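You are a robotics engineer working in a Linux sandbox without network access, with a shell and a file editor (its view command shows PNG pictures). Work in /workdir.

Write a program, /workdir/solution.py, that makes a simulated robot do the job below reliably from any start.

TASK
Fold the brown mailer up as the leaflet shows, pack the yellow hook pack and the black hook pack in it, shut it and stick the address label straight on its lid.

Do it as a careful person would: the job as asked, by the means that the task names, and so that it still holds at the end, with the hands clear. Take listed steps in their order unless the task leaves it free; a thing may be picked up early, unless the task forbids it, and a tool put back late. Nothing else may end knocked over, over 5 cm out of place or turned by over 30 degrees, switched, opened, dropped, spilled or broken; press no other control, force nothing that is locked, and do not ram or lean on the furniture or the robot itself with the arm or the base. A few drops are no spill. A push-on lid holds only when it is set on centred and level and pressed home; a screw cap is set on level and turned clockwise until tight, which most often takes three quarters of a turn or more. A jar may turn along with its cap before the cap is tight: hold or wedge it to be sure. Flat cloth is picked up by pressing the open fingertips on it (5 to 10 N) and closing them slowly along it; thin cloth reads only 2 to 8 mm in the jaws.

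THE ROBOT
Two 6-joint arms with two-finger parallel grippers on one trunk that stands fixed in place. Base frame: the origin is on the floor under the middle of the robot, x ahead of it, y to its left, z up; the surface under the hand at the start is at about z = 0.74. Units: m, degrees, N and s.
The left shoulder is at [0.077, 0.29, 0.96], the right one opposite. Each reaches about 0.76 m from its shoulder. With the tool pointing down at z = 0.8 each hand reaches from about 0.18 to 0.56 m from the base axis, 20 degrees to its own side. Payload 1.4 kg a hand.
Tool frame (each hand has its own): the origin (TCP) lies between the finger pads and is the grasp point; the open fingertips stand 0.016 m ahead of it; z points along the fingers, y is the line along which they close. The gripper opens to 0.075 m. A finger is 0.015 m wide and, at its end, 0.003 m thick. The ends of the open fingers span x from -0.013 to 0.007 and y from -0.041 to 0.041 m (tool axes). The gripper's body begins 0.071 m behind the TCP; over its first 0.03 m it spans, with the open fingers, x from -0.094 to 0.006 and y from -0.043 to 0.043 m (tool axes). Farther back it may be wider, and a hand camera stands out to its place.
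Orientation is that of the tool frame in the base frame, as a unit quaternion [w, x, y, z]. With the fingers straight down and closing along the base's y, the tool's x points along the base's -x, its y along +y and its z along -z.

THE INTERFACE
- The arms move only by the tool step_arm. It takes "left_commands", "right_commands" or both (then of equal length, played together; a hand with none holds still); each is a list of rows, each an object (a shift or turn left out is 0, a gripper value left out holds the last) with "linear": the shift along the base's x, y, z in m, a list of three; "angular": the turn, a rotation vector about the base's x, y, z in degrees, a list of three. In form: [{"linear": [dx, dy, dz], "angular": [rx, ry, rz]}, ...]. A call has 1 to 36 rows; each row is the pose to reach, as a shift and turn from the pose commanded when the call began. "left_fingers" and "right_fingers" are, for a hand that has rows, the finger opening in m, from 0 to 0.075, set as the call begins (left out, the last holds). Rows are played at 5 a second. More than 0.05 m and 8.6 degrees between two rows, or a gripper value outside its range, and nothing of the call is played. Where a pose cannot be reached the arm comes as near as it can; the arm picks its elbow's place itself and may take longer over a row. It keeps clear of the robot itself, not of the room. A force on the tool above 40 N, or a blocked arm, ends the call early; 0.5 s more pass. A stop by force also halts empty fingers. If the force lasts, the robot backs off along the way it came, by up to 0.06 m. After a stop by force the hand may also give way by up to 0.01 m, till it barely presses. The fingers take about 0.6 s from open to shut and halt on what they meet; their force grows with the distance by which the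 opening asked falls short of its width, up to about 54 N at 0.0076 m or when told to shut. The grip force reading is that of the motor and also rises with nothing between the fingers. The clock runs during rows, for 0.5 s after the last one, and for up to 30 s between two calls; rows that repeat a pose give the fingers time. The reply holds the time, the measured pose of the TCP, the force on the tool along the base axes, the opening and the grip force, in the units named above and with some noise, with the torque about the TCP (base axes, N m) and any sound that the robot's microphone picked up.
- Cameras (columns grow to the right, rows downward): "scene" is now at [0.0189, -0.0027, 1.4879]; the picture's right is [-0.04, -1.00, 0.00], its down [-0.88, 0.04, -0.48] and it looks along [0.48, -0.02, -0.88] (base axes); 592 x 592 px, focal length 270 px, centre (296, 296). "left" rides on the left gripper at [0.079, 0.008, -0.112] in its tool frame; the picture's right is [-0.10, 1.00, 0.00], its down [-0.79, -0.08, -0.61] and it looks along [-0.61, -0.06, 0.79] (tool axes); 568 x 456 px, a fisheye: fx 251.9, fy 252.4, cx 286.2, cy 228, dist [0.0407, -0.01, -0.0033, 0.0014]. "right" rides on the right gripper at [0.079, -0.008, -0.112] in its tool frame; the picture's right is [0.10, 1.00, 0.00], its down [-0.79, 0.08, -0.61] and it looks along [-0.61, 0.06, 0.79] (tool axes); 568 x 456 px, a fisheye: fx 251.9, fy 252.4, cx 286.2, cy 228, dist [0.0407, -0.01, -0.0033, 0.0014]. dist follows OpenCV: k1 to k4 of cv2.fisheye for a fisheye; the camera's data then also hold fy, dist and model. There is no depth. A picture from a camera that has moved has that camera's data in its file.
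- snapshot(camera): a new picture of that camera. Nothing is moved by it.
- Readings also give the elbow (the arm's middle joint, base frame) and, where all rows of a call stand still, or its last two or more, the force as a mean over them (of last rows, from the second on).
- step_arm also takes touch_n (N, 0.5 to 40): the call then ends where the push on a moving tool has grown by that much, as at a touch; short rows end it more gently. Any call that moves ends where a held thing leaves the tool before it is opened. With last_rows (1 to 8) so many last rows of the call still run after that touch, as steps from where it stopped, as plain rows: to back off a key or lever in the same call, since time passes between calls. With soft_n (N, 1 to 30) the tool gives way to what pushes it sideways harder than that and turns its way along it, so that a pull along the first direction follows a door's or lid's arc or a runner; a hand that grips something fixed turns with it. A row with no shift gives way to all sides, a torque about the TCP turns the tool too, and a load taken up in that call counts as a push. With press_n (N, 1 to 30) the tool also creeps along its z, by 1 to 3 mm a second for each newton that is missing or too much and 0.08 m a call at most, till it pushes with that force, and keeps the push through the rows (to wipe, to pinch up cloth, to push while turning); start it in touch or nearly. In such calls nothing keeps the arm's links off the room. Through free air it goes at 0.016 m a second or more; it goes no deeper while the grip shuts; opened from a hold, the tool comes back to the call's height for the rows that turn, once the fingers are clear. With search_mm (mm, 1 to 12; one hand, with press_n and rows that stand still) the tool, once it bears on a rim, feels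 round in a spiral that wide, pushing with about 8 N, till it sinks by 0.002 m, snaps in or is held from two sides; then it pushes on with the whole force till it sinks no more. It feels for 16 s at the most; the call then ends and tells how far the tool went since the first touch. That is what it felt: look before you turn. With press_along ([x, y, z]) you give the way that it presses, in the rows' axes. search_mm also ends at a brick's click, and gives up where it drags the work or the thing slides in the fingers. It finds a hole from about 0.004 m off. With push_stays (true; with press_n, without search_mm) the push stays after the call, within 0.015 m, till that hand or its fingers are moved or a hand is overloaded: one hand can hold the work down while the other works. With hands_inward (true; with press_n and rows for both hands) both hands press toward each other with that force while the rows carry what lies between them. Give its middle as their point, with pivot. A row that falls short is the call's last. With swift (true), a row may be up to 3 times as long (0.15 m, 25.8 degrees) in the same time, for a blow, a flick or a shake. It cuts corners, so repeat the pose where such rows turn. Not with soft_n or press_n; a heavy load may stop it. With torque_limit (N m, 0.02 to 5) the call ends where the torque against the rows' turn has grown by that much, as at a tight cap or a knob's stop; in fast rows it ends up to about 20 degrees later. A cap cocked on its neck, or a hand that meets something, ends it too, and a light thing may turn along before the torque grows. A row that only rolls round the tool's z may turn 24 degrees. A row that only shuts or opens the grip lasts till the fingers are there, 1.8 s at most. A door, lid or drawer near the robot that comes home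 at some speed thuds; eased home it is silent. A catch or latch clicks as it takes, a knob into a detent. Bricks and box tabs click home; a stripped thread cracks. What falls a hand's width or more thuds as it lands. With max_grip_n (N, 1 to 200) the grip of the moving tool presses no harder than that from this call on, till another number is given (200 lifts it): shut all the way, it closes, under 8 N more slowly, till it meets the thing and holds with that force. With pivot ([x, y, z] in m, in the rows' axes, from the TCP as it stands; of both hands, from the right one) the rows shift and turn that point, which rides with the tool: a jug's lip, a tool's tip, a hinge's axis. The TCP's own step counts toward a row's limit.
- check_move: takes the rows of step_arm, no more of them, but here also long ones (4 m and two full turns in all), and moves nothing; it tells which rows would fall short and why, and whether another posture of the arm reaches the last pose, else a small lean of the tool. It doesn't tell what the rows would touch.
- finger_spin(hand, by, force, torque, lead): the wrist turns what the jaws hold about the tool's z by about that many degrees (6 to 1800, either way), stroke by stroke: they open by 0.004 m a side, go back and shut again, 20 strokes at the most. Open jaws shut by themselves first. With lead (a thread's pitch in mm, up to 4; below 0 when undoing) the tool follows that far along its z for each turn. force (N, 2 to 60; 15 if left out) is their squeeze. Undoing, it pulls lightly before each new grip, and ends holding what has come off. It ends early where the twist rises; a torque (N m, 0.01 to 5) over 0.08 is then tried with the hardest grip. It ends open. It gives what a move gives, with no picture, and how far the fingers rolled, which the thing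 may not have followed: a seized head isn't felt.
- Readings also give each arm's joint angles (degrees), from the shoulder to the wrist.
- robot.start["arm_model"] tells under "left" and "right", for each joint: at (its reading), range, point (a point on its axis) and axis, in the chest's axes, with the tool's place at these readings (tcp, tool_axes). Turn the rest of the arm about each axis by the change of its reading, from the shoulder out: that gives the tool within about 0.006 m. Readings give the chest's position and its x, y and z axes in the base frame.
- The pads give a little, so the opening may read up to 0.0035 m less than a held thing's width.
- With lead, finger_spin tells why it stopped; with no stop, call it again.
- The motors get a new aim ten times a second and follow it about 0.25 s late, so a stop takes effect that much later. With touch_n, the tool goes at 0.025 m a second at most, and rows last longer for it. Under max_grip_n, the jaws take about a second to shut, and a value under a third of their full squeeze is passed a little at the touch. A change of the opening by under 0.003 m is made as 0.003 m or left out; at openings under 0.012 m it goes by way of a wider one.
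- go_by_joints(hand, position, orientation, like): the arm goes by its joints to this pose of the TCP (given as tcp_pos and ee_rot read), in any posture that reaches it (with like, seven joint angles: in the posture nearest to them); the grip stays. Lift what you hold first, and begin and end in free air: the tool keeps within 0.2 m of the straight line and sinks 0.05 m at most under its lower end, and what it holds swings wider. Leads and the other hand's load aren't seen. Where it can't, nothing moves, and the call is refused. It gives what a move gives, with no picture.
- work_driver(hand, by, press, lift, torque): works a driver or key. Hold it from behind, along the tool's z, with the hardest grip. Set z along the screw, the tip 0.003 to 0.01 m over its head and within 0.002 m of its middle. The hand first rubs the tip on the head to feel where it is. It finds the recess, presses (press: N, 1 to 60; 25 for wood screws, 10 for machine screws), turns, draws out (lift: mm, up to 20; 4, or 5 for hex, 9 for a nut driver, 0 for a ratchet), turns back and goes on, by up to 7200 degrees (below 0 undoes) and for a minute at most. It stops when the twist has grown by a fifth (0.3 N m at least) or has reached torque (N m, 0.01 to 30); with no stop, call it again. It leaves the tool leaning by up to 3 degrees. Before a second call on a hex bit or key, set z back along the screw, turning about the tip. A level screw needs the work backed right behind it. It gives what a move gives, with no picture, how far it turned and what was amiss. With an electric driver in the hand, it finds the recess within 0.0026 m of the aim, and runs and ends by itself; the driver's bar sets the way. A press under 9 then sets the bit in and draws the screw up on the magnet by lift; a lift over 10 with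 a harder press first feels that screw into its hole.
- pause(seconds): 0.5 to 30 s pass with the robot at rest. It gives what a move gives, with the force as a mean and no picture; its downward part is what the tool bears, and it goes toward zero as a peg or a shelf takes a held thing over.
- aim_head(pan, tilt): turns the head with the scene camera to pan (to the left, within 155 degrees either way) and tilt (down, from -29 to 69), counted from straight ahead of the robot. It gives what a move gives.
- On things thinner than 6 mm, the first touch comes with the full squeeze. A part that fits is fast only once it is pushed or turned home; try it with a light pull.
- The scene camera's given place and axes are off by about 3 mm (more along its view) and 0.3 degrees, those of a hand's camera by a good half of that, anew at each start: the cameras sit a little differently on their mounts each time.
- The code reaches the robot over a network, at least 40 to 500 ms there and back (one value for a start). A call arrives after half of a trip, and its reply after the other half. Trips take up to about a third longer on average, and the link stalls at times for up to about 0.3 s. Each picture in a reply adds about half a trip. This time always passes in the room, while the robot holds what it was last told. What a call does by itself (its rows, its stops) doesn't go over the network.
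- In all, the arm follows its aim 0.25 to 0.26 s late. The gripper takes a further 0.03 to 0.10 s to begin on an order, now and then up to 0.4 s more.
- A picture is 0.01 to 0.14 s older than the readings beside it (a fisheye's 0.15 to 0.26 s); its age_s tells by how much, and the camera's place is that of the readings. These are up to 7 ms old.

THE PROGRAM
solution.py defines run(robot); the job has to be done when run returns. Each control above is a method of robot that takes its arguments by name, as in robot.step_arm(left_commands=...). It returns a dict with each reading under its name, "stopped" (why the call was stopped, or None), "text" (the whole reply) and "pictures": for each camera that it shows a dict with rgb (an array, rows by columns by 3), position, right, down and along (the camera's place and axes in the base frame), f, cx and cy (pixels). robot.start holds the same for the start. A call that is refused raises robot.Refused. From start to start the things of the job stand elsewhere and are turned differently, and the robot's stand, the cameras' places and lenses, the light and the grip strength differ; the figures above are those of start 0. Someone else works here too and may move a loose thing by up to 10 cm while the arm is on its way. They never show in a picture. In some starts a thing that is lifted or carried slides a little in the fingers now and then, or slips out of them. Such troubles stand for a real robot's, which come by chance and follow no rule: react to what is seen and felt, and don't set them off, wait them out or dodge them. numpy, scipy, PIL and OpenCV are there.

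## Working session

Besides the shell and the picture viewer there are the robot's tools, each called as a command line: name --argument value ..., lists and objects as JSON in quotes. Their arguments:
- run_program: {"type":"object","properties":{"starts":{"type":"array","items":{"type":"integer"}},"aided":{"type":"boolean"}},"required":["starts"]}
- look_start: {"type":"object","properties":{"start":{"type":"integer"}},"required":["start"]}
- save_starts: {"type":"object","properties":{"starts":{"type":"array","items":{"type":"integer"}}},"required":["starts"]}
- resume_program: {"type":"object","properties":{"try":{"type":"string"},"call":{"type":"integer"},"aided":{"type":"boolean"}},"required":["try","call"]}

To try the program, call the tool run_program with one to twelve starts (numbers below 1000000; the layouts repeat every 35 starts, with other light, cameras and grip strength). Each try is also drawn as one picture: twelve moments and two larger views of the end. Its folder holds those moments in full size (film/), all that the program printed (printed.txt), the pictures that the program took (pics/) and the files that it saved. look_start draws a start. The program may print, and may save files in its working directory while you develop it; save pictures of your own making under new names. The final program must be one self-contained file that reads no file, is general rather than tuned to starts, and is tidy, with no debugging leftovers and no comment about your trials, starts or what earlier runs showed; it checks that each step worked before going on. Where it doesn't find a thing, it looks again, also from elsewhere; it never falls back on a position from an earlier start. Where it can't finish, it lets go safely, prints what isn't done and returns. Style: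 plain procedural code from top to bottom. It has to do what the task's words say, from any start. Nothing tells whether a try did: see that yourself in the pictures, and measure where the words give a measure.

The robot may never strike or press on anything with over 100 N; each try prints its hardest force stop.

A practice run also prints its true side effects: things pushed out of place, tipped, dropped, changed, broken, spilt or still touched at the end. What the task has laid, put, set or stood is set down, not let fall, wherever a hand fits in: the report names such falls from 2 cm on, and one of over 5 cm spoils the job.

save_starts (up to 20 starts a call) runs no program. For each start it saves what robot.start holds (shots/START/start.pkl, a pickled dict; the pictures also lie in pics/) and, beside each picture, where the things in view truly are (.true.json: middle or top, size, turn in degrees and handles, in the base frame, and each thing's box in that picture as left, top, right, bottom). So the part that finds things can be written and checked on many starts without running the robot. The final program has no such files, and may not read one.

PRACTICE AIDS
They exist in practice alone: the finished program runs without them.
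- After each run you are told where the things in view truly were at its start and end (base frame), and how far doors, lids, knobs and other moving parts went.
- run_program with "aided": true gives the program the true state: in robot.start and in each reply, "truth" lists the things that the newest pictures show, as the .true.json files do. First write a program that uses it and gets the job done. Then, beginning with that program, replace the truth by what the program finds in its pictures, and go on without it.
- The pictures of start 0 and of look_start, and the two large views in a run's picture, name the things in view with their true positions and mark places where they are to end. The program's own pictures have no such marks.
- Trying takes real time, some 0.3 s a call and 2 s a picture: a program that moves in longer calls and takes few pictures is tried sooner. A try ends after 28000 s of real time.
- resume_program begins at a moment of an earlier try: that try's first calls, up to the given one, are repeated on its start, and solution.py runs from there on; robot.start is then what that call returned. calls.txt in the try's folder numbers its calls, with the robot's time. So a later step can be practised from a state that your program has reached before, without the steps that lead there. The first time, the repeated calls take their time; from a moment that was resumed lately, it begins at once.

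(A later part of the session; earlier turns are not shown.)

run_program --starts '[1,2,3,5,7,9]' --aided true

```text
start 1: the program ran to its end; ended at 182 s after 85 calls; force stops 0; side effects: sample box front is still touched; sample box left dust is still touched; picture: runs/094_start1/film.png
truly, at the start (base frame, m): brown mailer middle [0.445, 0.027, 0.741], turned -107.0 degrees; hook pack middle [0.612, 0.18, 0.749], turned -153.0 degrees; brown mailer inside top [0.448, 0.026, 0.743], turned -107.0 degrees; hook pack middle [0.561, 0.351, 0.749], turned -29.0 degrees; address label middle [0.652, -0.274, 0.815], turned -115.0 degrees; brown mailer right front ear middle [0.331, -0.054, 0.741], turned to -0.0 degrees (shut 90.0, open 0.0); brown mailer right inner wall middle [0.391, -0.151, 0.741], turned to 0.0 degrees (shut 90.0, open 0.0); brown mailer right wall top middle [0.4, -0.119, 0.741], turned to 0.0 degrees (shut 90.0, open 0.0); brown mailer right outer wall middle [0.41, -0.087, 0.741], turned to -0.0 degrees (shut 90.0, open 0.0); brown mailer left front ear middle [0.394, 0.157, 0.741], turned to -0.0 degrees (shut 90.0, open 0.0); brown mailer front wall middle [0.362, 0.052, 0.741], turned to 0.0 degrees (shut 90.0, open 0.0); brown mailer right back ear middle [0.495, -0.103, 0.741], turned to 0.0 degrees (shut 90.0, open 0.0); brown mailer left outer wall middle [0.479, 0.141, 0.741], turned to -0.0 degrees (shut 90.0, open 0.0); brown mailer left wall top middle [0.489, 0.173, 0.741], turned to 0.0 degrees (shut 90.0, open 0.0); brown mailer left inner wall middle [0.499, 0.205, 0.741], turned to 0.0 degrees (shut 90.0, open 0.0); brown mailer back wall middle [0.528, 0.002, 0.741], turned to -0.0 degrees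 (shut 90.0, open 0.0)
truly, at the end (base frame, m): brown mailer middle [0.397, -0.088, 0.819], turned -82.0 degrees; hook pack middle [0.612, 0.18, 0.749], turned -153.0 degrees; brown mailer inside top [0.401, -0.087, 0.819], turned -82.0 degrees; hook pack middle [0.561, 0.351, 0.749], turned -29.0 degrees; address label middle [0.652, -0.274, 0.815], turned -115.0 degrees; brown mailer left lid wing middle [0.55, 0.037, 0.807], turned to 22.9 degrees (shut 90.0, open 0.0); brown mailer front wall middle [0.333, -0.108, 0.863], turned to 46.7 degrees (shut 90.0, open 0.0); brown mailer right front ear middle [0.357, -0.211, 0.84], turned to 24.3 degrees (shut 90.0, open 0.0); brown mailer left back ear middle [0.463, 0.035, 0.82], turned to 0.1 degrees (shut 90.0, open 0.0); brown mailer lid middle [0.56, -0.055, 0.775], turned to 6.2 degrees (shut 90.0, open 0.0); brown mailer right outer wall middle [0.412, -0.202, 0.79], turned to 0.3 degrees (shut 90.0, open 0.0); brown mailer back wall middle [0.478, -0.07, 0.792], turned to 3.0 degrees (shut 90.0, open 0.0); brown mailer tuck flap middle [0.639, -0.041, 0.761], turned to 0.1 degrees (shut 90.0, open 0.0); brown mailer right wall top middle [0.417, -0.235, 0.782], turned to 0.0 degrees (shut 90.0, open 0.0); brown mailer left front ear middle [0.32, -0.002, 0.889], turned to 0.0 degrees (shut 90.0, open 0.0); brown mailer left outer wall middle [0.382, 0.027, 0.848], turned to 0.2 degrees (shut 90.0, open 0.0)
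truly, parts that move: brown mailer right front ear turns from 90 (shut) to 0 (open) degrees: -0 at the start, -0 to 47.6 on the way, 24.3 at the end; brown mailer right inner wall turns from 90 (shut) to 0 (open) degrees: 0 at the start, 0 to 0 on the way, -0 at the end; brown mailer right wall top turns from 90 (shut) to 0 (open) degrees: 0 at the start, 0 to 0 on the way, 0 at the end; brown mailer right outer wall turns from 90 (shut) to 0 (open) degrees: -0 at the start, -0 to 0.3 on the way, 0.3 at the end; brown mailer left front ear turns from 90 (shut) to 0 (open) degrees: -0 at the start, -0 to -0 on the way, 0 at the end; brown mailer front wall turns from 90 (shut) to 0 (open) degrees: 0 at the start, 0 to 95.6 on the way, 46.7 at the end; brown mailer right back ear turns from 90 (shut) to 0 (open) degrees: 0 at the start, 0 to 0.4 on the way, 0.4 at the end; brown mailer left outer wall turns from 90 (shut) to 0 (open) degrees: -0 at the start, -0 to 0.2 on the way, 0.2 at the end
[84] fold_back_wall F=47 B=3 Lid=6 rfe=24 lw=23
Failed('the left arm cannot reach its pose')
calls 85 t=182 F=47 B=3 Lid=6 rfe=24 lw=23

start 2: the program ran to its end; ended at 254 s after 106 calls; force stops 0; side effects: sample box back is still touched; sample box right side is still touched; sample box right inner is still touched; picture: runs/094_start2/film.png
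truly, at the start (base frame, m): brown mailer middle [0.365, 0.083, 0.741], turned -81.0 degrees; hook pack middle [0.601, 0.335, 0.749], turned 17.0 degrees; brown mailer inside top [0.369, 0.084, 0.743], turned -81.0 degrees; hook pack middle [0.483, 0.345, 0.749], turned -138.0 degrees; address label middle [0.52, -0.214, 0.815], turned -106.0 degrees; brown mailer right front ear middle [0.297, -0.039, 0.741], turned to -0.0 degrees (shut 90.0, open 0.0); brown mailer left inner wall middle [0.336, 0.267, 0.741], turned to 0.0 degrees (shut 90.0, open 0.0); brown mailer left wall top middle [0.341, 0.234, 0.741], turned to 0.0 degrees (shut 90.0, open 0.0); brown mailer front wall middle [0.279, 0.07, 0.741], turned to 0.0 degrees (shut 90.0, open 0.0); brown mailer right outer wall middle [0.383, -0.034, 0.741], turned to -0.0 degrees (shut 90.0, open 0.0); brown mailer left outer wall middle [0.347, 0.201, 0.741], turned to -0.0 degrees (shut 90.0, open 0.0); brown mailer right wall top middle [0.388, -0.068, 0.741], turned to 0.0 degrees (shut 90.0, open 0.0); brown mailer right inner wall middle [0.393, -0.101, 0.741], turned to 0.0 degrees (shut 90.0, open 0.0); brown mailer left back ear middle [0.433, 0.205, 0.741], turned to 0.0 degrees (shut 90.0, open 0.0); brown mailer left front ear middle [0.263, 0.179, 0.741], turned to -0.0 degrees (shut 90.0, open 0.0); brown mailer right back ear middle [0.466, -0.012, 0.741], turned to 0.0 degrees (shut 90.0, open 0.0)
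truly, at the end (base frame, m): brown mailer middle [0.293, 0.027, 0.742], turned -70.0 degrees; hook pack middle [0.601, 0.335, 0.749], turned 17.0 degrees; brown mailer inside top [0.297, 0.028, 0.743], turned -70.0 degrees; hook pack middle [0.483, 0.345, 0.749], turned -138.0 degrees; address label middle [0.52, -0.214, 0.815], turned -106.0 degrees; brown mailer right wall top middle [0.347, -0.116, 0.741], turned to 0.1 degrees (shut 90.0, open 0.0); brown mailer right inner wall middle [0.358, -0.148, 0.741], turned to -0.1 degrees (shut 90.0, open 0.0); brown mailer right outer wall middle [0.335, -0.085, 0.741], turned to -0.0 degrees (shut 90.0, open 0.0); brown mailer left back ear middle [0.298, 0.146, 0.768], turned to 0.4 degrees (shut 90.0, open 0.0); brown mailer back wall middle [0.336, 0.043, 0.77], turned to 112.1 degrees (shut 90.0, open 0.0); brown mailer left lid wing middle [0.267, 0.122, 0.848], turned to 12.3 degrees (shut 90.0, open 0.0); brown mailer right back ear middle [0.375, -0.06, 0.769], turned to -1.2 degrees (shut 90.0, open 0.0); brown mailer lid middle [0.305, 0.031, 0.849], turned to 0.3 degrees (shut 90.0, open 0.0); brown mailer right front ear middle [0.269, -0.097, 0.771], turned to 25.5 degrees (shut 90.0, open 0.0); brown mailer left outer wall middle [0.252, 0.138, 0.742], turned to -0.0 degrees (shut 90.0, open 0.0); brown mailer right lid wing middle [0.34, -0.062, 0.85], turned to -1.2 degrees (shut 90.0, open 0.0)
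truly, parts that move: brown mailer right front ear turns from 90 (shut) to 0 (open) degrees: -0 at the start, -0 to 48.2 on the way, 25.5 at the end; brown mailer left inner wall turns from 90 (shut) to 0 (open) degrees: 0 at the start, 0 to 0 on the way, -0 at the end; brown mailer left wall top turns from 90 (shut) to 0 (open) degrees: 0 at the start, 0 to 0.1 on the way, 0.1 at the end; brown mailer front wall turns from 90 (shut) to 0 (open) degrees: 0 at the start, 0 to 95.6 on the way, 51.2 at the end; brown mailer right outer wall turns from 90 (shut) to 0 (open) degrees: -0 at the start, -0 to 1.2 on the way, -0 at the end; brown mailer left outer wall turns from 90 (shut) to 0 (open) degrees: -0 at the start, -0 to 1.4 on the way, -0 at the end; brown mailer right wall top turns from 90 (shut) to 0 (open) degrees: 0 at the start, 0 to 0.4 on the way, 0.1 at the end; brown mailer right inner wall turns from 90 (shut) to 0 (open) degrees: 0 at the start, -0.1 to 0 on the way, -0.1 at the end
[105] fold_back_wall B=112 rfe=26 rbe=-1 lw=12 rw=-1
Failed('a move was cut short: the pose is out of reach')
calls 106 t=254 B=112 rfe=26 rbe=-1 lw=12 rw=-1

start 3: the program ran to its end; ended at 231 s after 110 calls; force stops 0; side effects: sample box back is still touched; sample box lid is still touched; sample box right side is still touched; sample box right inner is still touched; picture: runs/094_start3/film.png
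truly, at the start (base frame, m): brown mailer middle [0.372, 0.139, 0.741], turned -87.0 degrees; hook pack middle [0.673, 0.357, 0.749], turned -72.0 degrees; brown mailer inside top [0.376, 0.14, 0.743], turned -87.0 degrees; hook pack middle [0.563, 0.449, 0.749], turned 26.0 degrees; address label middle [0.433, -0.264, 0.815], turned -69.0 degrees; brown mailer left wall top middle [0.365, 0.292, 0.741], turned to 0.0 degrees (shut 90.0, open 0.0); brown mailer right front ear middle [0.291, 0.026, 0.741], turned to -0.0 degrees (shut 90.0, open 0.0); brown mailer left inner wall middle [0.363, 0.325, 0.741], turned to 0.0 degrees (shut 90.0, open 0.0); brown mailer left outer wall middle [0.366, 0.258, 0.741], turned to -0.0 degrees (shut 90.0, open 0.0); brown mailer left front ear middle [0.281, 0.245, 0.741], turned to -0.0 degrees (shut 90.0, open 0.0); brown mailer right wall top middle [0.379, -0.013, 0.741], turned to 0.0 degrees (shut 90.0, open 0.0); brown mailer right inner wall middle [0.381, -0.047, 0.741], turned to 0.0 degrees (shut 90.0, open 0.0); brown mailer right outer wall middle [0.377, 0.02, 0.741], turned to -0.0 degrees (shut 90.0, open 0.0); brown mailer left back ear middle [0.452, 0.253, 0.741], turned to 0.0 degrees (shut 90.0, open 0.0); brown mailer front wall middle [0.285, 0.135, 0.741], turned to -0.0 degrees (shut 90.0, open 0.0); brown mailer right back ear middle [0.463, 0.034, 0.741], turned to 0.0 degrees (shut 90.0, open 0.0)
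truly, at the end (base frame, m): brown mailer middle [0.338, 0.091, 0.741], turned -83.0 degrees; hook pack middle [0.673, 0.357, 0.749], turned -72.0 degrees; brown mailer inside top [0.342, 0.092, 0.743], turned -83.0 degrees; hook pack middle [0.563, 0.449, 0.749], turned 26.0 degrees; address label middle [0.433, -0.264, 0.815], turned -69.0 degrees; brown mailer right wall top middle [0.356, -0.061, 0.741], turned to -0.1 degrees (shut 90.0, open 0.0); brown mailer right inner wall middle [0.36, -0.094, 0.741], turned to 0.2 degrees (shut 90.0, open 0.0); brown mailer right outer wall middle [0.352, -0.027, 0.741], turned to -0.0 degrees (shut 90.0, open 0.0); brown mailer left back ear middle [0.362, 0.203, 0.766], turned to -22.7 degrees (shut 90.0, open 0.0); brown mailer left lid wing middle [0.282, 0.184, 0.8], turned to 12.3 degrees (shut 90.0, open 0.0); brown mailer back wall middle [0.369, 0.095, 0.758], turned to 146.6 degrees (shut 90.0, open 0.0); brown mailer right back ear middle [0.388, -0.011, 0.766], turned to -22.7 degrees (shut 90.0, open 0.0); brown mailer right front ear middle [0.284, -0.024, 0.771], turned to 24.7 degrees (shut 90.0, open 0.0); brown mailer lid middle [0.297, 0.086, 0.804], turned to 1.8 degrees (shut 90.0, open 0.0); brown mailer left outer wall middle [0.323, 0.209, 0.741], turned to 0.0 degrees (shut 90.0, open 0.0); brown mailer right lid wing middle [0.309, -0.013, 0.804], turned to -0.8 degrees (shut 90.0, open 0.0)
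truly, parts that move: brown mailer left wall top turns from 90 (shut) to 0 (open) degrees: 0 at the start, 0 to 0.1 on the way, 0.1 at the end; brown mailer right front ear turns from 90 (shut) to 0 (open) degrees: -0 at the start, -0 to 48.2 on the way, 24.7 at the end; brown mailer left inner wall turns from 90 (shut) to 0 (open) degrees: 0 at the start, 0 to 0 on the way, -0 at the end; brown mailer left outer wall turns from 90 (shut) to 0 (open) degrees: -0 at the start, -0 to 1.4 on the way, 0 at the end; brown mailer left front ear turns from 90 (shut) to 0 (open) degrees: -0 at the start, -0 to -0 on the way, 0 at the end; brown mailer right wall top turns from 90 (shut) to 0 (open) degrees: 0 at the start, -0.1 to 1.6 on the way, -0.1 at the end; brown mailer right inner wall turns from 90 (shut) to 0 (open) degrees: 0 at the start, 0 to 0.2 on the way, 0.2 at the end; brown mailer right outer wall turns from 90 (shut) to 0 (open) degrees: -0 at the start, -0 to 2.8 on the way, -0 at the end
[109] fold_back_wall B=146 Lid=2 rfe=25 lbe=-22 rbe=-22 lw=12 rw=-1
Failed('a move was cut short: the pose is out of reach')
calls 110 t=231 B=147 Lid=2 rfe=25 lbe=-22 rbe=-22 lw=12 rw=-1

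start 5: the program ran to its end; ended at 233 s after 108 calls; force stops 0; side effects: sample box back is still touched; sample box lid is still touched; sample box right side is still touched; sample box right inner is still touched; picture: runs/094_start5/film.png
truly, at the start (base frame, m): brown mailer middle [0.356, 0.132, 0.741], turned -109.0 degrees; hook pack middle [0.597, 0.316, 0.749], turned -113.0 degrees; brown mailer inside top [0.36, 0.131, 0.743], turned -109.0 degrees; hook pack middle [0.588, 0.46, 0.749], turned 126.0 degrees; address label middle [0.47, -0.232, 0.815], turned -75.0 degrees; brown mailer left front ear middle [0.311, 0.264, 0.741], turned to -0.0 degrees (shut 90.0, open 0.0); brown mailer right wall top middle [0.306, -0.012, 0.741], turned to 0.0 degrees (shut 90.0, open 0.0); brown mailer right inner wall middle [0.295, -0.044, 0.741], turned to 0.0 degrees (shut 90.0, open 0.0); brown mailer right outer wall middle [0.317, 0.02, 0.741], turned to -0.0 degrees (shut 90.0, open 0.0); brown mailer right front ear middle [0.239, 0.056, 0.741], turned to -0.0 degrees (shut 90.0, open 0.0); brown mailer left outer wall middle [0.395, 0.245, 0.741], turned to -0.0 degrees (shut 90.0, open 0.0); brown mailer front wall middle [0.274, 0.161, 0.741], turned to 0.0 degrees (shut 90.0, open 0.0); brown mailer left wall top middle [0.406, 0.277, 0.741], turned to 0.0 degrees (shut 90.0, open 0.0); brown mailer right back ear middle [0.401, 0.0, 0.741], turned to 0.0 degrees (shut 90.0, open 0.0); brown mailer left inner wall middle [0.416, 0.308, 0.741], turned to 0.0 degrees (shut 90.0, open 0.0); brown mailer left back ear middle [0.473, 0.208, 0.741], turned to 0.0 degrees (shut 90.0, open 0.0)
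truly, at the end (base frame, m): brown mailer middle [0.329, 0.094, 0.741], turned -83.0 degrees; hook pack middle [0.597, 0.316, 0.749], turned -113.0 degrees; brown mailer inside top [0.333, 0.094, 0.743], turned -83.0 degrees; hook pack middle [0.588, 0.46, 0.749], turned 126.0 degrees; address label middle [0.47, -0.232, 0.815], turned -75.0 degrees; brown mailer right wall top middle [0.349, -0.058, 0.741], turned to -0.1 degrees (shut 90.0, open 0.0); brown mailer right inner wall middle [0.353, -0.091, 0.741], turned to 0.1 degrees (shut 90.0, open 0.0); brown mailer right outer wall middle [0.345, -0.024, 0.741], turned to -0.0 degrees (shut 90.0, open 0.0); brown mailer left back ear middle [0.352, 0.206, 0.765], turned to -21.2 degrees (shut 90.0, open 0.0); brown mailer left lid wing middle [0.273, 0.186, 0.801], turned to 12.5 degrees (shut 90.0, open 0.0); brown mailer right back ear middle [0.38, -0.009, 0.765], turned to -21.2 degrees (shut 90.0, open 0.0); brown mailer back wall middle [0.36, 0.098, 0.759], turned to 146.0 degrees (shut 90.0, open 0.0); brown mailer right front ear middle [0.277, -0.022, 0.771], turned to 24.6 degrees (shut 90.0, open 0.0); brown mailer lid middle [0.289, 0.088, 0.805], turned to 1.7 degrees (shut 90.0, open 0.0); brown mailer left outer wall middle [0.314, 0.212, 0.741], turned to 0.0 degrees (shut 90.0, open 0.0); brown mailer right lid wing middle [0.301, -0.01, 0.806], turned to -1.2 degrees (shut 90.0, open 0.0)
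truly, parts that move: brown mailer left front ear turns from 90 (shut) to 0 (open) degrees: -0 at the start, -0 to -0 on the way, 0 at the end; brown mailer right wall top turns from 90 (shut) to 0 (open) degrees: 0 at the start, -0.2 to 0.9 on the way, -0.1 at the end; brown mailer right inner wall turns from 90 (shut) to 0 (open) degrees: 0 at the start, 0 to 0.2 on the way, 0.1 at the end; brown mailer right outer wall turns from 90 (shut) to 0 (open) degrees: -0 at the start, -0.1 to 0.9 on the way, -0 at the end; brown mailer right front ear turns from 90 (shut) to 0 (open) degrees: -0 at the start, -0 to 48.3 on the way, 24.6 at the end; brown mailer left outer wall turns from 90 (shut) to 0 (open) degrees: -0 at the start, -0.4 to 1.2 on the way, 0 at the end; brown mailer front wall turns from 90 (shut) to 0 (open) degrees: 0 at the start, 0 to 95.6 on the way, 50.8 at the end; brown mailer left wall top turns from 90 (shut) to 0 (open) degrees: 0 at the start, 0 to 0.1 on the way, 0.1 at the end
[107] fold_back_wall B=146 Lid=2 rfe=25 lbe=-21 rbe=-21 lw=12 rw=-1
Failed('a move was cut short: the pose is out of reach')
calls 108 t=232 B=146 Lid=2 rfe=25 lbe=-21 rbe=-21 lw=12 rw=-1

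start 7: the program ran to its end; ended at 452 s after 207 calls; force stops 0; side effects: none; picture: runs/094_start7/film.png
truly, at the start (base frame, m): brown mailer middle [0.339, 0.011, 0.741], turned -110.0 degrees; hook pack middle [0.362, 0.328, 0.749], turned -90.0 degrees; brown mailer inside top [0.343, 0.009, 0.743], turned -110.0 degrees; hook pack middle [0.536, 0.249, 0.749], turned -139.0 degrees; address label middle [0.555, -0.267, 0.815], turned -111.0 degrees; brown mailer left inner wall middle [0.401, 0.186, 0.741], turned to 0.0 degrees (shut 90.0, open 0.0); brown mailer left wall top middle [0.39, 0.155, 0.741], turned to 0.0 degrees (shut 90.0, open 0.0); brown mailer left front ear middle [0.295, 0.143, 0.741], turned to -0.0 degrees (shut 90.0, open 0.0); brown mailer left outer wall middle [0.379, 0.123, 0.741], turned to -0.0 degrees (shut 90.0, open 0.0); brown mailer right outer wall middle [0.299, -0.101, 0.741], turned to -0.0 degrees (shut 90.0, open 0.0); brown mailer right wall top middle [0.287, -0.133, 0.741], turned to 0.0 degrees (shut 90.0, open 0.0); brown mailer right inner wall middle [0.276, -0.165, 0.741], turned to 0.0 degrees (shut 90.0, open 0.0); brown mailer right back ear middle [0.383, -0.122, 0.741], turned to 0.0 degrees (shut 90.0, open 0.0); brown mailer right front ear middle [0.221, -0.064, 0.741], turned to -0.0 degrees (shut 90.0, open 0.0); brown mailer left back ear middle [0.456, 0.085, 0.741], turned to 0.0 degrees (shut 90.0, open 0.0); brown mailer back wall middle [0.421, -0.019, 0.741], turned to -0.0 degrees (shut 90.0, open 0.0)
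truly, at the end (base frame, m): brown mailer middle [0.371, 0.004, 0.741], turned -88.0 degrees; hook pack middle [0.434, 0.262, 0.749], turned -88.0 degrees; brown mailer inside top [0.375, 0.004, 0.743], turned -88.0 degrees; hook pack middle [0.536, 0.249, 0.749], turned -139.0 degrees; address label middle [0.555, -0.267, 0.815], turned -111.0 degrees; brown mailer left outer wall middle [0.367, 0.092, 0.772], turned to 89.6 degrees (shut 90.0, open 0.0); brown mailer left back ear middle [0.399, 0.09, 0.771], turned to 89.5 degrees (shut 90.0, open 0.0); brown mailer left inner wall middle [0.367, 0.085, 0.773], turned to 96.4 degrees (shut 90.0, open 0.0); brown mailer left wall top middle [0.367, 0.089, 0.803], turned to 82.9 degrees (shut 90.0, open 0.0); brown mailer left lid wing middle [0.42, 0.105, 0.858], turned to 13.1 degrees (shut 90.0, open 0.0); brown mailer back wall middle [0.427, 0.006, 0.772], turned to 89.3 degrees (shut 90.0, open 0.0); brown mailer front wall middle [0.314, 0.001, 0.772], turned to 90.1 degrees (shut 90.0, open 0.0); brown mailer lid middle [0.43, 0.006, 0.857], turned to -1.2 degrees (shut 90.0, open 0.0); brown mailer tuck flap middle [0.432, 0.006, 0.939], turned to 0.4 degrees (shut 90.0, open 0.0); brown mailer right inner wall middle [0.374, -0.077, 0.772], turned to 85.9 degrees (shut 90.0, open 0.0); door lever middle [0.089, 0.464, 1.021], turned to -0.0 degrees (shut 0.0, open 40.0)
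truly, parts that move: brown mailer left inner wall turns from 90 (shut) to 0 (open) degrees: 0 at the start, 0 to 114.9 on the way, 96.4 at the end; brown mailer left wall top turns from 90 (shut) to 0 (open) degrees: 0 at the start, 0 to 83.1 on the way, 82.9 at the end; brown mailer left front ear turns from 90 (shut) to 0 (open) degrees: -0 at the start, -0 to 158.9 on the way, 89.5 at the end; brown mailer left outer wall turns from 90 (shut) to 0 (open) degrees: -0 at the start, -0.2 to 90.4 on the way, 89.6 at the end; brown mailer right outer wall turns from 90 (shut) to 0 (open) degrees: -0 at the start, -0.8 to 90 on the way, 89.6 at the end; brown mailer right wall top turns from 90 (shut) to 0 (open) degrees: 0 at the start, 0 to 98 on the way, 93.4 at the end; brown mailer right inner wall turns from 90 (shut) to 0 (open) degrees: 0 at the start, 0 to 100.7 on the way, 85.9 at the end; brown mailer right back ear turns from 90 (shut) to 0 (open) degrees: 0 at the start, -26.3 to 158 on the way, 89.5 at the end
[206] put_in_pack_yellow F=90 B=89 Lid=-1 lfe=90 lo=90 lt=83 li=96 ri=86 lw=13
Failed('the yellow pack was not caught')
calls 207 t=452 F=90 B=89 Lid=-1 lfe=90 lo=90 lt=83 li=96 ri=86 lw=13

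start 9: the program ran to its end; ended at 384 s after 152 calls; force stops 0; side effects: none; picture: runs/094_start9/film.png
truly, at the start (base frame, m): brown mailer middle [0.455, -0.007, 0.741], turned -69.0 degrees; hook pack middle [0.431, 0.382, 0.749], turned -49.0 degrees; brown mailer inside top [0.459, -0.005, 0.743], turned -69.0 degrees; hook pack middle [0.652, 0.26, 0.749], turned -69.0 degrees; address label middle [0.483, -0.344, 0.815], turned -80.0 degrees; brown mailer front wall middle [0.374, -0.038, 0.741], turned to 0.0 degrees (shut 90.0, open 0.0); brown mailer right front ear middle [0.416, -0.14, 0.741], turned to -0.0 degrees (shut 90.0, open 0.0); brown mailer left inner wall middle [0.387, 0.167, 0.741], turned to 0.0 degrees (shut 90.0, open 0.0); brown mailer left front ear middle [0.335, 0.064, 0.741], turned to -0.0 degrees (shut 90.0, open 0.0); brown mailer left wall top middle [0.399, 0.136, 0.741], turned to 0.0 degrees (shut 90.0, open 0.0); brown mailer left outer wall middle [0.412, 0.104, 0.741], turned to -0.0 degrees (shut 90.0, open 0.0); brown mailer right outer wall middle [0.499, -0.117, 0.741], turned to -0.0 degrees (shut 90.0, open 0.0); brown mailer right wall top middle [0.511, -0.149, 0.741], turned to 0.0 degrees (shut 90.0, open 0.0); brown mailer right inner wall middle [0.523, -0.18, 0.741], turned to 0.0 degrees (shut 90.0, open 0.0); brown mailer left back ear middle [0.495, 0.127, 0.741], turned to 0.0 degrees (shut 90.0, open 0.0); brown mailer back wall middle [0.536, 0.025, 0.741], turned to -0.0 degrees (shut 90.0, open 0.0)
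truly, at the end (base frame, m): brown mailer middle [0.384, 0.01, 0.741], turned -90.0 degrees; hook pack middle [0.431, 0.382, 0.749], turned -49.0 degrees; brown mailer inside top [0.388, 0.01, 0.743], turned -90.0 degrees; hook pack middle [0.652, 0.26, 0.749], turned -69.0 degrees; address label middle [0.483, -0.344, 0.815], turned -80.0 degrees; brown mailer left inner wall middle [0.384, 0.091, 0.774], turned to 100.4 degrees (shut 90.0, open 0.0); brown mailer left outer wall middle [0.384, 0.098, 0.772], turned to 89.6 degrees (shut 90.0, open 0.0); brown mailer left wall top middle [0.384, 0.095, 0.803], turned to 78.8 degrees (shut 90.0, open 0.0); brown mailer left front ear middle [0.351, 0.095, 0.772], turned to 89.5 degrees (shut 90.0, open 0.0); brown mailer left back ear middle [0.416, 0.095, 0.771], turned to 89.5 degrees (shut 90.0, open 0.0); brown mailer front wall middle [0.326, 0.01, 0.772], turned to 86.6 degrees (shut 90.0, open 0.0); brown mailer left lid wing middle [0.437, 0.109, 0.858], turned to 12.8 degrees (shut 90.0, open 0.0); brown mailer back wall middle [0.441, 0.01, 0.772], turned to 89.4 degrees (shut 90.0, open 0.0); brown mailer right front ear middle [0.336, -0.097, 0.771], turned to 25.2 degrees (shut 90.0, open 0.0); brown mailer lid middle [0.441, 0.01, 0.857], turned to 0.6 degrees (shut 90.0, open 0.0); brown mailer right lid wing middle [0.427, -0.084, 0.858], turned to 39.7 degrees (shut 90.0, open 0.0)
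truly, parts that move: brown mailer front wall turns from 90 (shut) to 0 (open) degrees: 0 at the start, 0 to 95.6 on the way, 86.6 at the end; brown mailer right front ear turns from 90 (shut) to 0 (open) degrees: -0 at the start, -0 to 48.1 on the way, 25.2 at the end; brown mailer left inner wall turns from 90 (shut) to 0 (open) degrees: 0 at the start, 0 to 123.3 on the way, 100.4 at the end; brown mailer left front ear turns from 90 (shut) to 0 (open) degrees: -0 at the start, -0 to 161.1 on the way, 89.5 at the end; brown mailer left wall top turns from 90 (shut) to 0 (open) degrees: 0 at the start, 0 to 79.9 on the way, 78.8 at the end; brown mailer left outer wall turns from 90 (shut) to 0 (open) degrees: -0 at the start, -0.2 to 90.5 on the way, 89.6 at the end; brown mailer right outer wall turns from 90 (shut) to 0 (open) degrees: -0 at the start, -0 to 2.5 on the way, 0.5 at the end; brown mailer right wall top turns from 90 (shut) to 0 (open) degrees: 0 at the start, 0 to 5.4 on the way, 1.2 at the end
[151] lock_side_left F=87 B=89 lfe=90 rfe=25 lbe=90 lo=90 lt=79 li=100 lw=13 rw=40
Failed('a move was cut short: the pose is out of reach')
calls 152 t=383 F=87 B=89 lfe=90 rfe=25 lbe=90 lo=90 lt=79 li=100 lw=13 rw=40
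```

```bash
cd /workdir; cat src/e_setup.py; cat dev/keys.py dev/rec.py
```

```text
# ---------------------------------------------------------------- getting ready

def ease(hand, T, more=np.zeros((0, 3))):
    """How far a pose keeps from the joints' limits, and the arm from the base plate, from the things on the table, from
    more points and from the table's left end, where a wall may stand; in degrees, or steps of 2 mm. Below 0 it is not to be had."""
    margin = motor_joints(hand, T)[1]
    centres, radii = arm_balls(hand, joints_for(hand, T)[0])
    plate = np.maximum(centres[10:, 0] - PLATE[0], centres[10:, 2] - PLATE[1]) - 0.8 * radii[10:]
    x, y, _ = apply(inv(S["table"]), centres[5:]).T
    wall = np.maximum(S["table size"][1] - 0.1 - y, np.minimum(x + S["table size"][0] - 0.06, S["table size"][1] - y)) - radii[5:]
    offsets = centres[10:-2, None] - np.vstack([S["obstacles"], more])
    offsets[..., 2] = offsets[..., 2].clip(0)
    things = np.linalg.norm(offsets, axis=2).min(1, initial=1) - radii[10:-2]
    return min(margin, 500 * min(plate.min(), wall.min(), things.min()) + 3)


def on_table_by(points):
    """How far the points all keep inside the table's edges."""
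    return np.min(S["table size"] - np.abs(apply(inv(S["table"]), points)[..., :2]))


SIGHT_POSTURES = ((0, 0.04, 0.13, 0, 0, 0), (-0.08, 0.1, 0.08, -30, -25, 0), (-0.04, -0.05, 0.07, 70, 0, -25), (0.08, 0, 0.07, 90, -10, 20),
                  (0.1, 0.06, 0.08, 0, -30, 20), (0.06, 0.1, 0.07, -80, -10, -20), (-0.06, 0.06, 0.06, -60, 10, 20), (0, 0.06, 0.1, 20, 10, -15))


def calibrate_arm(hand, count):
    """Sights the flat blank with a hand's camera from one posture after the other, till it has so many sights."""
    s, blank, sights = SIDE[hand], S["box"], S["sights"][hand]
    reach = blank[:3, 3] - (0.06, 0.3 * s, TABLE)
    centre = blank[:3, 3] - unit(reach) * max(0, np.linalg.norm(reach) - 0.46)
    toward = np.degrees(np.arctan2(reach[1], reach[0]))
    for dx, dy, height, yaw, pitch, lean in np.roll(SIGHT_POSTURES, -len(sights), 0):
        R = rz(toward) @ ry(pitch) @ rx(s * lean) @ rz(s * yaw) @ DOWN
        T = pose(R, centre + vec(dx, s * dy, height))
        if len(sights) < count and ease(hand, T) > 3:
            move({hand: swing(hand, S["aim"][hand], T)}, speed=0.2, rest=1)
            if not sights:
                balance_hand_camera(hand)
            sight_blank(hand, blank)
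    require(len(sights) > count / 2, f"the {hand} hand's camera did not find the blank")


DRAG_SPOTS = np.c_[vec((0, 125), (88, 110), (170, 0), (88, -110), (0, -125), (-88, -110), (-90, 0), (-88, 110)) / 1000, [CARD] * 8]


def drag(goal):
    """Presses a fingertip of each hand on the blank, far apart, and slides it toward the goal pose, turning it by
    50 degrees at most. Where both hands do not reach it, the nearer one draws it closer."""
    start, twist = S["box"], yaw_of(inv(S["box"]) @ goal)
    goal = goal @ pose(rz(np.clip(twist, -50, 50) - twist))
    heading = rz(np.degrees(np.arctan2(start[1, 3], start[0, 3])))
    ends = lambda poses: [raised(T, height) for T in (poses[0], poses[-1]) for height in (0, 0.07)]

    def way(hand, spot):
        tips = [apply(between(start, goal, f), spot) for f in np.linspace(0, 1, 7)]
        ways = [[pose(R, tip - R @ TIP) for tip in tips] for R in (
            heading @ ry(-pitch) @ rx(-SIDE[hand] * lean) @ DOWN for lean, pitch in ((20, 10), (20, -10), (30, 25), (45, 35), (15, 40)))]
        return easiest(hand, ends, ways)

    def merit(ways):
        tips = np.array([[apply(T, TIP) for T in poses] for poses in ways.values()])
        apart = ((tips[0] - tips[-1]) @ heading)[:, 1].min()
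        return min(8, 500 * on_table_by(tips) - 4, 200 * apart - 20, *(ease(h, T) for h in ways for T in ends(ways[h]))) + 10 * apart

    ways = max(({"left": way("left", a), "right": way("right", b)} for a, b in zip(DRAG_SPOTS, np.roll(DRAG_SPOTS, 4, 0))), key=merit)
    if merit(ways) < 0:
        nearer = "left" if start[1, 3] > 0 else "right"
        ways = {nearer: way(nearer, (0, 0, CARD))}
    for hand in ways:
        if len(S["sights"][hand]) < 3:
            calibrate_arm(hand, 3)
            park(hand)
    paths, down = {}, vec(0, 0, -7)
    for hand, poses in ways.items():
        hop(hand, raised(poses[0], 0.025), 0.07, 0)
        pulls = [down + 4 * (B - A)[:3, 3] / (distance(A, B) + 0.0003) for A, B in zip(poses, poses[1:])]
        paths[hand] = [poses[0], (poses[0], down), *zip(poses[1:], pulls), (poses[-1], down), poses[-1], raised(poses[-1], 0.07)]
    move(paths, speed=0.08)
    park(*ways)


def locate_blank():
    """Finds the flat blank, with the hands parked; gives the picture."""
    picture = without_arms(look("scene"), S["reply"])
    blank = find_blank(picture)
    require(blank is not None, "the flat mailer was not found")
    S["box"] = blank
    return picture


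def find_obstacles(picture):
    """Notes points on top of all that stands or lies on the table, but for the blank."""
    xs, ys = [np.arange(0.03 - size, size - 0.03, 0.005) for size in S["table size"]]
    rgb = plan_view(picture, S["table"], xs, ys)
    free = (is_table(rgb) > 0.9) & (rgb.sum(-1) > 0.5 * S["table colour"].sum())
    taken = cv2.morphologyEx((~free * is_seen(rgb)).astype(np.uint8), cv2.MORPH_OPEN, np.ones((3, 3)))
    i, j = np.nonzero(taken[::2, ::2])
    points = apply(S["table"], np.c_[xs[2 * i], ys[2 * j], 0 * i + FEEDER_TOP + 0.005])
    for pack in (find_pack(colour, picture) for colour in PLACES):
        if pack is not None:
            points[np.linalg.norm((points - pack[:3, 3])[:, :2], axis=1) < 0.07, 2] = TABLE + PACK[:, 2].max()
    S["obstacles"] = points[depths(OUTLINE, apply(inv(S["box"]), points)) < -0.012]


def depths(polygon, points):
    """How far the points lie inside a polygon."""
    polygon = polygon.astype(np.float32)
    return np.array([cv2.pointPolygonTest(polygon, (x, y), True) for x, y, _ in points.tolist()])


def survey():
    """Finds the blank, the table and what stands on it."""
    S.update({"angles": dict.fromkeys(PANELS, 0.0), "table": on_table(0.5, 0.15, 0), "table size": vec(0.4, 0.65)})
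    park(*HANDS)
    balance_scene_camera()
    picture = locate_blank()
    calibrate_head(picture, S["box"])
    S["table colour"] = table_colour(picture)
    find_table(picture)
    park(*HANDS)
    picture = locate_blank()
    find_table(picture)
    find_obstacles(picture)


# The room that the blank and the fingers need, and the hands' most awkward poses (hand, fingertips in mm, lean, pitch
# and roll) while the front wall is lifted by its right ear, and from then on.
ROOM = vec((-135, 165), (-65, 240), (65, 240), (230, 145), (292, 80), (292, -80), (230, -145), (65, -240), (-65, -240), (-135, -165)) / 1000
FEET = vec((-0.055, 0.09, 0), (-0.055, -0.09, 0), (-0.04, -0.135, 0))
LIFTING_POSES = [("right", (-90, -97, 26), 42, 0, 0), ("right", (-70, -102, 38), 42, -40, 0), ("left", (-15, 20, -20), 30, -8, 0),
                 ("left", (48, 40, 28), 40, 0, 0)]
TAKING_POSES = [("right", (-70, -30, 31), 30, 24, 90)]
FOLDING_POSES = [("right", (-70, -42, 31), 35, 24, 90), ("left", (-30, 235, 7), 35, 18, 0), ("right", (-30, -235, 7), 35, 27, 0),
                 ("right", (82, -154, 32), 38, 22, 0), ("left", (2, 85, 42), 0, 52, 0), ("right", (106, -142, 145), 60, 0, 90),
                 ("right", (48, -10, 160), 25, -10, 90), ("left", (155, 88, 50), 64, 20, -20)]


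def choose_place(poses, feet):
    """The mailer's pose at which the hands reach these poses most easily, while the room around it is free and its feet
    are on the table; also how bad that pose still is."""
    poses = [(hand, inv(S["box"]) @ slanted(hand, vec(*tip) / 1000, *slant)) for hand, tip, *slant in poses]

    def badness(x):
        box = on_table(x[0] / 100, x[1] / 100, 2 * x[2])
        shortfalls = np.array([ease(hand, box @ T) for hand, T in poses])
        intrusion = depths(ROOM, apply(inv(box), S["obstacles"])).clip(0)
        return (np.sum(np.exp(np.minimum(-shortfalls / 5, 1)) + (-shortfalls).clip(5) - 5) + (intrusion.max(initial=0) / 0.012) ** 2
                + np.sum((intrusion / 0.04) ** 2) + (min(0, on_table_by(apply(box, feet))) / 0.003) ** 2 + (x[2] / 25) ** 2)

    fits = [minimize(badness, x, method="Nelder-Mead", options=dict(initial_simplex=x + 2 * np.eye(4, 3), xatol=0.2, fatol=0.02))
            for x in (vec(37, 1, 2), vec(37, 12, 6))]
    best = min(fits, key=lambda fit: fit.fun)
    return on_table(best.x[0] / 100, best.x[1] / 100, 2 * best.x[2]), best.fun


def lifting_place(hand):
    """The place at which a hand best lifts the front wall by the ear on its side."""
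    poses = LIFTING_POSES if hand == "right" else [(other(h), (u, -v, z), *slant) for h, (u, v, z), *slant in LIFTING_POSES]
    return choose_place(poses + TAKING_POSES, np.vstack([FEET, (-0.095, SIDE[hand] * 0.15, 0)]))


def make_ready():
    """Slides the blank to where the arms can work on it, and calibrates them on it there."""
    places = {hand: lifting_place(hand) for hand in HANDS}
    S["ear hand"] = min(HANDS, key=lambda hand: places[hand][1] + 0.05 * SIDE[hand])
    goal = places[S["ear hand"]][0]
    for drags_left in range(6, -1, -1):
        if distance(S["box"], goal) < 0.012 and angle_between(S["box"], goal) < 5:
            break
        require(drags_left, "the blank could not be slid to its place")
        drag(goal)
        locate_blank()
    for hand in HANDS:
        calibrate_arm(hand, 8)
        park(hand)
    before = S["box"]
    locate_blank()
    if distance(before, S["box"]) > 0.004 or angle_between(before, S["box"]) > 1.5:
        S.update(sights={h: [] for h in HANDS}, error={h: np.zeros(20) for h in HANDS})
        raise Failed("the blank has been moved")
# chooses the key poses of the planner from the dry chain and writes them into src/e_setup.py
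exec(open('/workdir/dev/rec.py').read().split("if __name__")[0])
from multiprocessing import Pool
def scene(k):
    g=np.random.default_rng(k); y=g.uniform(-0.08,0.18); B=on_table(g.uniform(0.32,0.44),y,g.uniform(-10,14)+60*max(y,0))
    ob=[]
    if k%3:
        F=B@pose(rz(g.uniform(-35,35)),(g.uniform(0.05,0.25),g.uniform(-0.38,-0.24),0)); ob.append(apply(F,[(a,b,0.08) for a in np.linspace(-.06,.1,9) for b in np.linspace(-.06,.06,7)]))
        ob.append(apply(B,[(0.29+0.1*(k%2)+a,b,0.08) for a in (0,0.03) for b in np.linspace(-.22,.22,23)]))
    ob=np.vstack(ob+[np.zeros((0,3))]); return B,ob[depths(ROOM,apply(inv(B),ob))<0] if len(ob) else ob
def group(r):
    n=r[0]
    if 'e_front_wall' in n or 't_front_wall' in n: return 0
    if 'lift_lid>pinch' in n: return 1
    return 2 if 'label' not in n else 3
def job(k):
    B,S['obstacles']=scene(k); R=chain('right',B,B,on_table(0.55,0.3,0)); e=np.array([ease(r[1],r[6]) for r in R]); g=np.array([group(r) for r in R])
    return [(e[g==i].min(),[R[j][:3] for j in np.argsort(np.where(g==i,e,999))[:2]]) for i in range(3)]
def params(h,T):
    s=SIDE[h]; a=Rotation.from_matrix(T[:3,:3]@facing((0,0,-1),(-1,0,0)).T).as_euler('YXZ',degrees=True)
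    return (h,tuple(int(round(v)) for v in apply(T,TIP)*1000),*[int(round(v)) for v in(-s*a[1],-a[0],-s*a[2])])
def row(a):
    k,C=a; B,S['obstacles']=scene(k); S['box']=B; S['table']=on_table(0.55,0.3,0); S['table size']=vec(.33,.55)
    return [ease(h,slanted(h,vec(*t)/1000,*sl)) for h,t,*sl in C]
N=400
with Pool(8) as P:
    res=P.map(job,range(N)); src=open('/workdir/src/e_setup.py').read()
    for i,name,count in ((0,'LIFTING_POSES',4),(1,'TAKING_POSES',1),(2,'FOLDING_POSES',11)):
        true=np.clip([r[i][0] for r in res],-6,12); names={}
        for r in res:
            for n,h,T in r[i][1]: names.setdefault(params(h,T),n)
        C=list(names); E=np.clip(np.array(P.map(row,[(k,C) for k in range(N)])),-6,12); cur=np.full(N,12.); keys=[]
        for _ in range(count):
            err=((np.minimum(E,cur[:,None])-true[:,None])**2).mean(0); j=err.argmin(); cur=np.minimum(cur,E[:,j]); keys.append(C[j]); print(name,C[j],names[C[j]][-45:],'%.2f'%err[j]**.5)
        keys.sort(); t=[repr(k).replace("'",'"') for k in keys]; txt=name+' = ['+(',\n'+' '*(len(name)+4)).join(', '.join(t[a:a+3]) for a in range(0,len(t),3))+']\n'
        src=re.sub(name+r' = \[[^\]]*\]\n',lambda m:txt,src)
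open('/workdir/src/e_setup.py','w').write(src)
# dry chain on an ideal robot: records all aimed poses in the box frame -> dev/poses.pkl
exec(open('/workdir/dev/lib.py').read())
import traceback
REC=[]
def play(commands,**o):
    for h,p in commands.items(): S['command'][h]=p[-1]
    for h in HANDS:
        if h+'_fingers' in o: W[h]=o[h+'_fingers']
_move=move
def move(paths,speed=0,fingers=None,rest=0,**o):
    names=[f.name for f in traceback.extract_stack()]; names=names[names.index('chain')+1:]; names=['']*(len(names)<2)+names
    W.update(fingers or {})
    for h,path in paths.items():
        steps=[s if isinstance(s,tuple) else (s,np.zeros(3)) for s in (path if isinstance(path,list) else [path])]
        free=names[-2] in('go','hop','step_aside','park')
        for T,f in (steps[-1:] if free else steps):
            if names[-2]!='park' and 'seek' not in names: REC.append(('>'.join(names),h,inv(S['box'])@T,S['box'][:3,:3].T@np.array(f,float),W[h],dict(S['angles']),T))
        S['aim'][h],S['push'][h]=steps[-1][0],np.array(steps[-1][1],float)
W={h:0.075 for h in HANDS}
def tool(h): return S['aim'][h]
def settle(*a,**k): pass
def require(c,t): pass
def track(*a,**k): return 1
def look(c): return None
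def fit_pack(p,r): return r,1
def fit_label(p,r,h): return r,1
def fit_solids(p,v,c,r,s,sp): return 0*sp,1
def seek(what,f,h): return pose(rz(-5),(0.5,-0.3,0.815)) if what=='label' else on_table(0.5,0.3,0)
def chain(ear='right',early=on_table(0.39,0,4),place=on_table(0.38,0,4),table=None):
    S['angles']={n:0. for n in PANELS}; S['box']=early; S['table']=on_table(0.55,0,0) if table is None else table; S['table size']=vec(.33,.55); REC.clear()
    lift_front_wall(ear); raise_front_wall(ear); lift_lid(place); raise_back_wall()
    for h in HANDS: fold_side(h)
    for c in PLACES:
        n=len(REC); put_in_pack(c); REC[n:]=[r for r in REC[n:] if r[2][1,3]<0.15]
    fold_wing('left'); release(0.04); fold_wing('right'); fold_flap(); shut_lid()
    n=len(REC); stick_label(); REC[n:]=[r for r in REC[n:] if r[2][1,3]>-0.19]
    out=[];seen=set()
    for r in REC:
        k=(r[1],tuple(np.round(r[2][:3].ravel(),3)))
        if k not in seen: seen.add(k); out.append(r)
    return out
_b=begin; S.clear(); begin(Fake(0))
if __name__=='__main__':
    R=chain(); print(len(R)); pickle.dump({'right':R,'left':chain('left')},open('/workdir/dev/poses.pkl','wb'))
```

```bash
cd /workdir; for s in 1 2 3 5 9; do echo "== $s"; grep "track" runs/094_start$s/log.txt | sed 's/.*at//' | tr '\n' ' '; echo; grep -v "^time\|^left_\|^right_\|PIC" runs/094_start$s/log.txt | grep -B2 FAILED | head -2 | cut -c1-330; done
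```

```text
== 1
68 track>track PIC scene  [441.  -35.5] -5 77 track>track PIC scene  [441.4 -35.9] -5 
83 fold_back_wall>lift_lid L(99,74,66)d(-1,-0,-4)F(1,-0,-0)w66.1 |  box-38,-57,+13 t21
84 lift_lid>grip L(99,74,66)d(-2,-1,-4)F(-5,0,0)w2.1 | F=47 B=3 Lid=6 lw=23 box-40,-56,+13 t24
== 2
68 track>track PIC scene  [374.5  93. ] 6 77 track>track PIC scene  [374.4  92.8] 6 91 track>track PIC scene  [357.8  19.2] -2 98 track>track PIC scene  [357.1  19.6] -2 103 track>track PIC scene  [326.6  27.6] 10 
104 raise_back_wall>push_lid L(-15,58,23)d(20,2,28)F(4,0,-1)w0.0 R(-13,-148,3)d(7,3,7)F(-1,0,18)w69.9 | B=112 box-32,+5,+10 !! left hand out of reach, approached as far as the arm can: row 8 (row 8: the arm would meet the robot's body; short by 0.009 m and 5.0 degrees)
105 raise_back_wall>push_lid L(-15,58,23)d(20,2,28)F(4,2,0)w0.0 R(-13,-148,3)d(6,2,7)F(-1,2,20)w69.9 |  box-33,+5,+10 !! left hand out of reach, approached as far as the arm can: row 1 (row 1: the arm would meet the robot's body; short by 0.014 m and 4.0 degrees)
== 3
70 track>track PIC scene  [417.8 146. ] 0 79 track>track PIC scene  [418.4 145.3] 1 93 track>track PIC scene  [359.3  89. ] -1 100 track>track PIC scene  [359.3  87.7] 0 105 track>track PIC scene  [349.4  99.9] 4 
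108 raise_back_wall>insist L(-15,58,23)d(16,-20,19)F(2,-3,13)w0.0 R(-13,-152,3)d(2,3,7)F(-4,-1,24)w69.3 | lbe=-20 rbe=-20 box-12,-8,+3 !! left hand out of reach, approached as far as the arm can: row 1 (row 1: the arm would meet the robot's body; short by 0.006 m and 1.0 degrees)
109 raise_back_wall>insist L(-15,58,23)d(16,-19,19)F(3,-2,13)w0.0 R(-13,-152,3)d(1,3,6)F(-2,0,24)w69.3 | B=146 lbe=-22 rbe=-22 box-12,-8,+3 !! left hand out of reach, approached as far as the arm can: row 1 (row 1: the arm would meet the robot's body; short by 0.011 m and 2.0 degrees)
== 5
68 track>track PIC scene  [387.8 117.3] 0 77 track>track PIC scene  [387.9 117.2] 0 91 track>track PIC scene  [352.4  90.2] -2 98 track>track PIC scene  [351.1  90.1] -0 103 track>track PIC scene  [333.4  95.7] 7 
106 raise_back_wall>insist L(-15,58,23)d(25,-9,18)F(0,6,13)w0.0 R(-13,-145,3)d(3,3,8)F(-3,-4,22)w69.8 | B=145 lbe=-18 rbe=-18 box-5,-1,-0 !! left hand out of reach, approached as far as the arm can: row 1 (row 1: the arm would meet the robot's body; short by 0.006 m and 1.0 degrees)
107 raise_back_wall>insist L(-15,58,23)d(25,-9,17)F(0,5,12)w0.0 R(-13,-145,3)d(3,4,8)F(-2,-4,23)w69.8 | lbe=-21 rbe=-21 box-5,-1,-0 !! left hand out of reach, approached as far as the arm can: row 1 (row 1: the arm would meet the robot's body; short by 0.006 m and 1.0 degrees)
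== 9
68 track>track PIC scene  [427.1  66.3] 3 77 track>track PIC scene  [426.6  65.8] 3 91 track>track PIC scene  [392.1   5.1] -6 98 track>track PIC scene  [392.8   4.3] -5 103 track>track PIC scene  [375.3   9.9] 2 110 track>track PIC scene  [360.9  13.2] 4 115 track>track PIC scene  [370.5  17.5] 4 130 track>track PIC scene  [370.1   8.6] 4 
150 release>grip L(36,85,17)d(0,-2,5)F(-3,2,6)w34.6 |  box+14,+0,-4
151 lock_side>release L(12,85,35)d(11,3,-9)F(2,-4,-3)w34.6 |  box+14,+0,-4 !! left hand out of reach, approached as far as the arm can: row 2 (row 2: the arm would meet the other arm; short by 0.015 m and 0.0 degrees)
```

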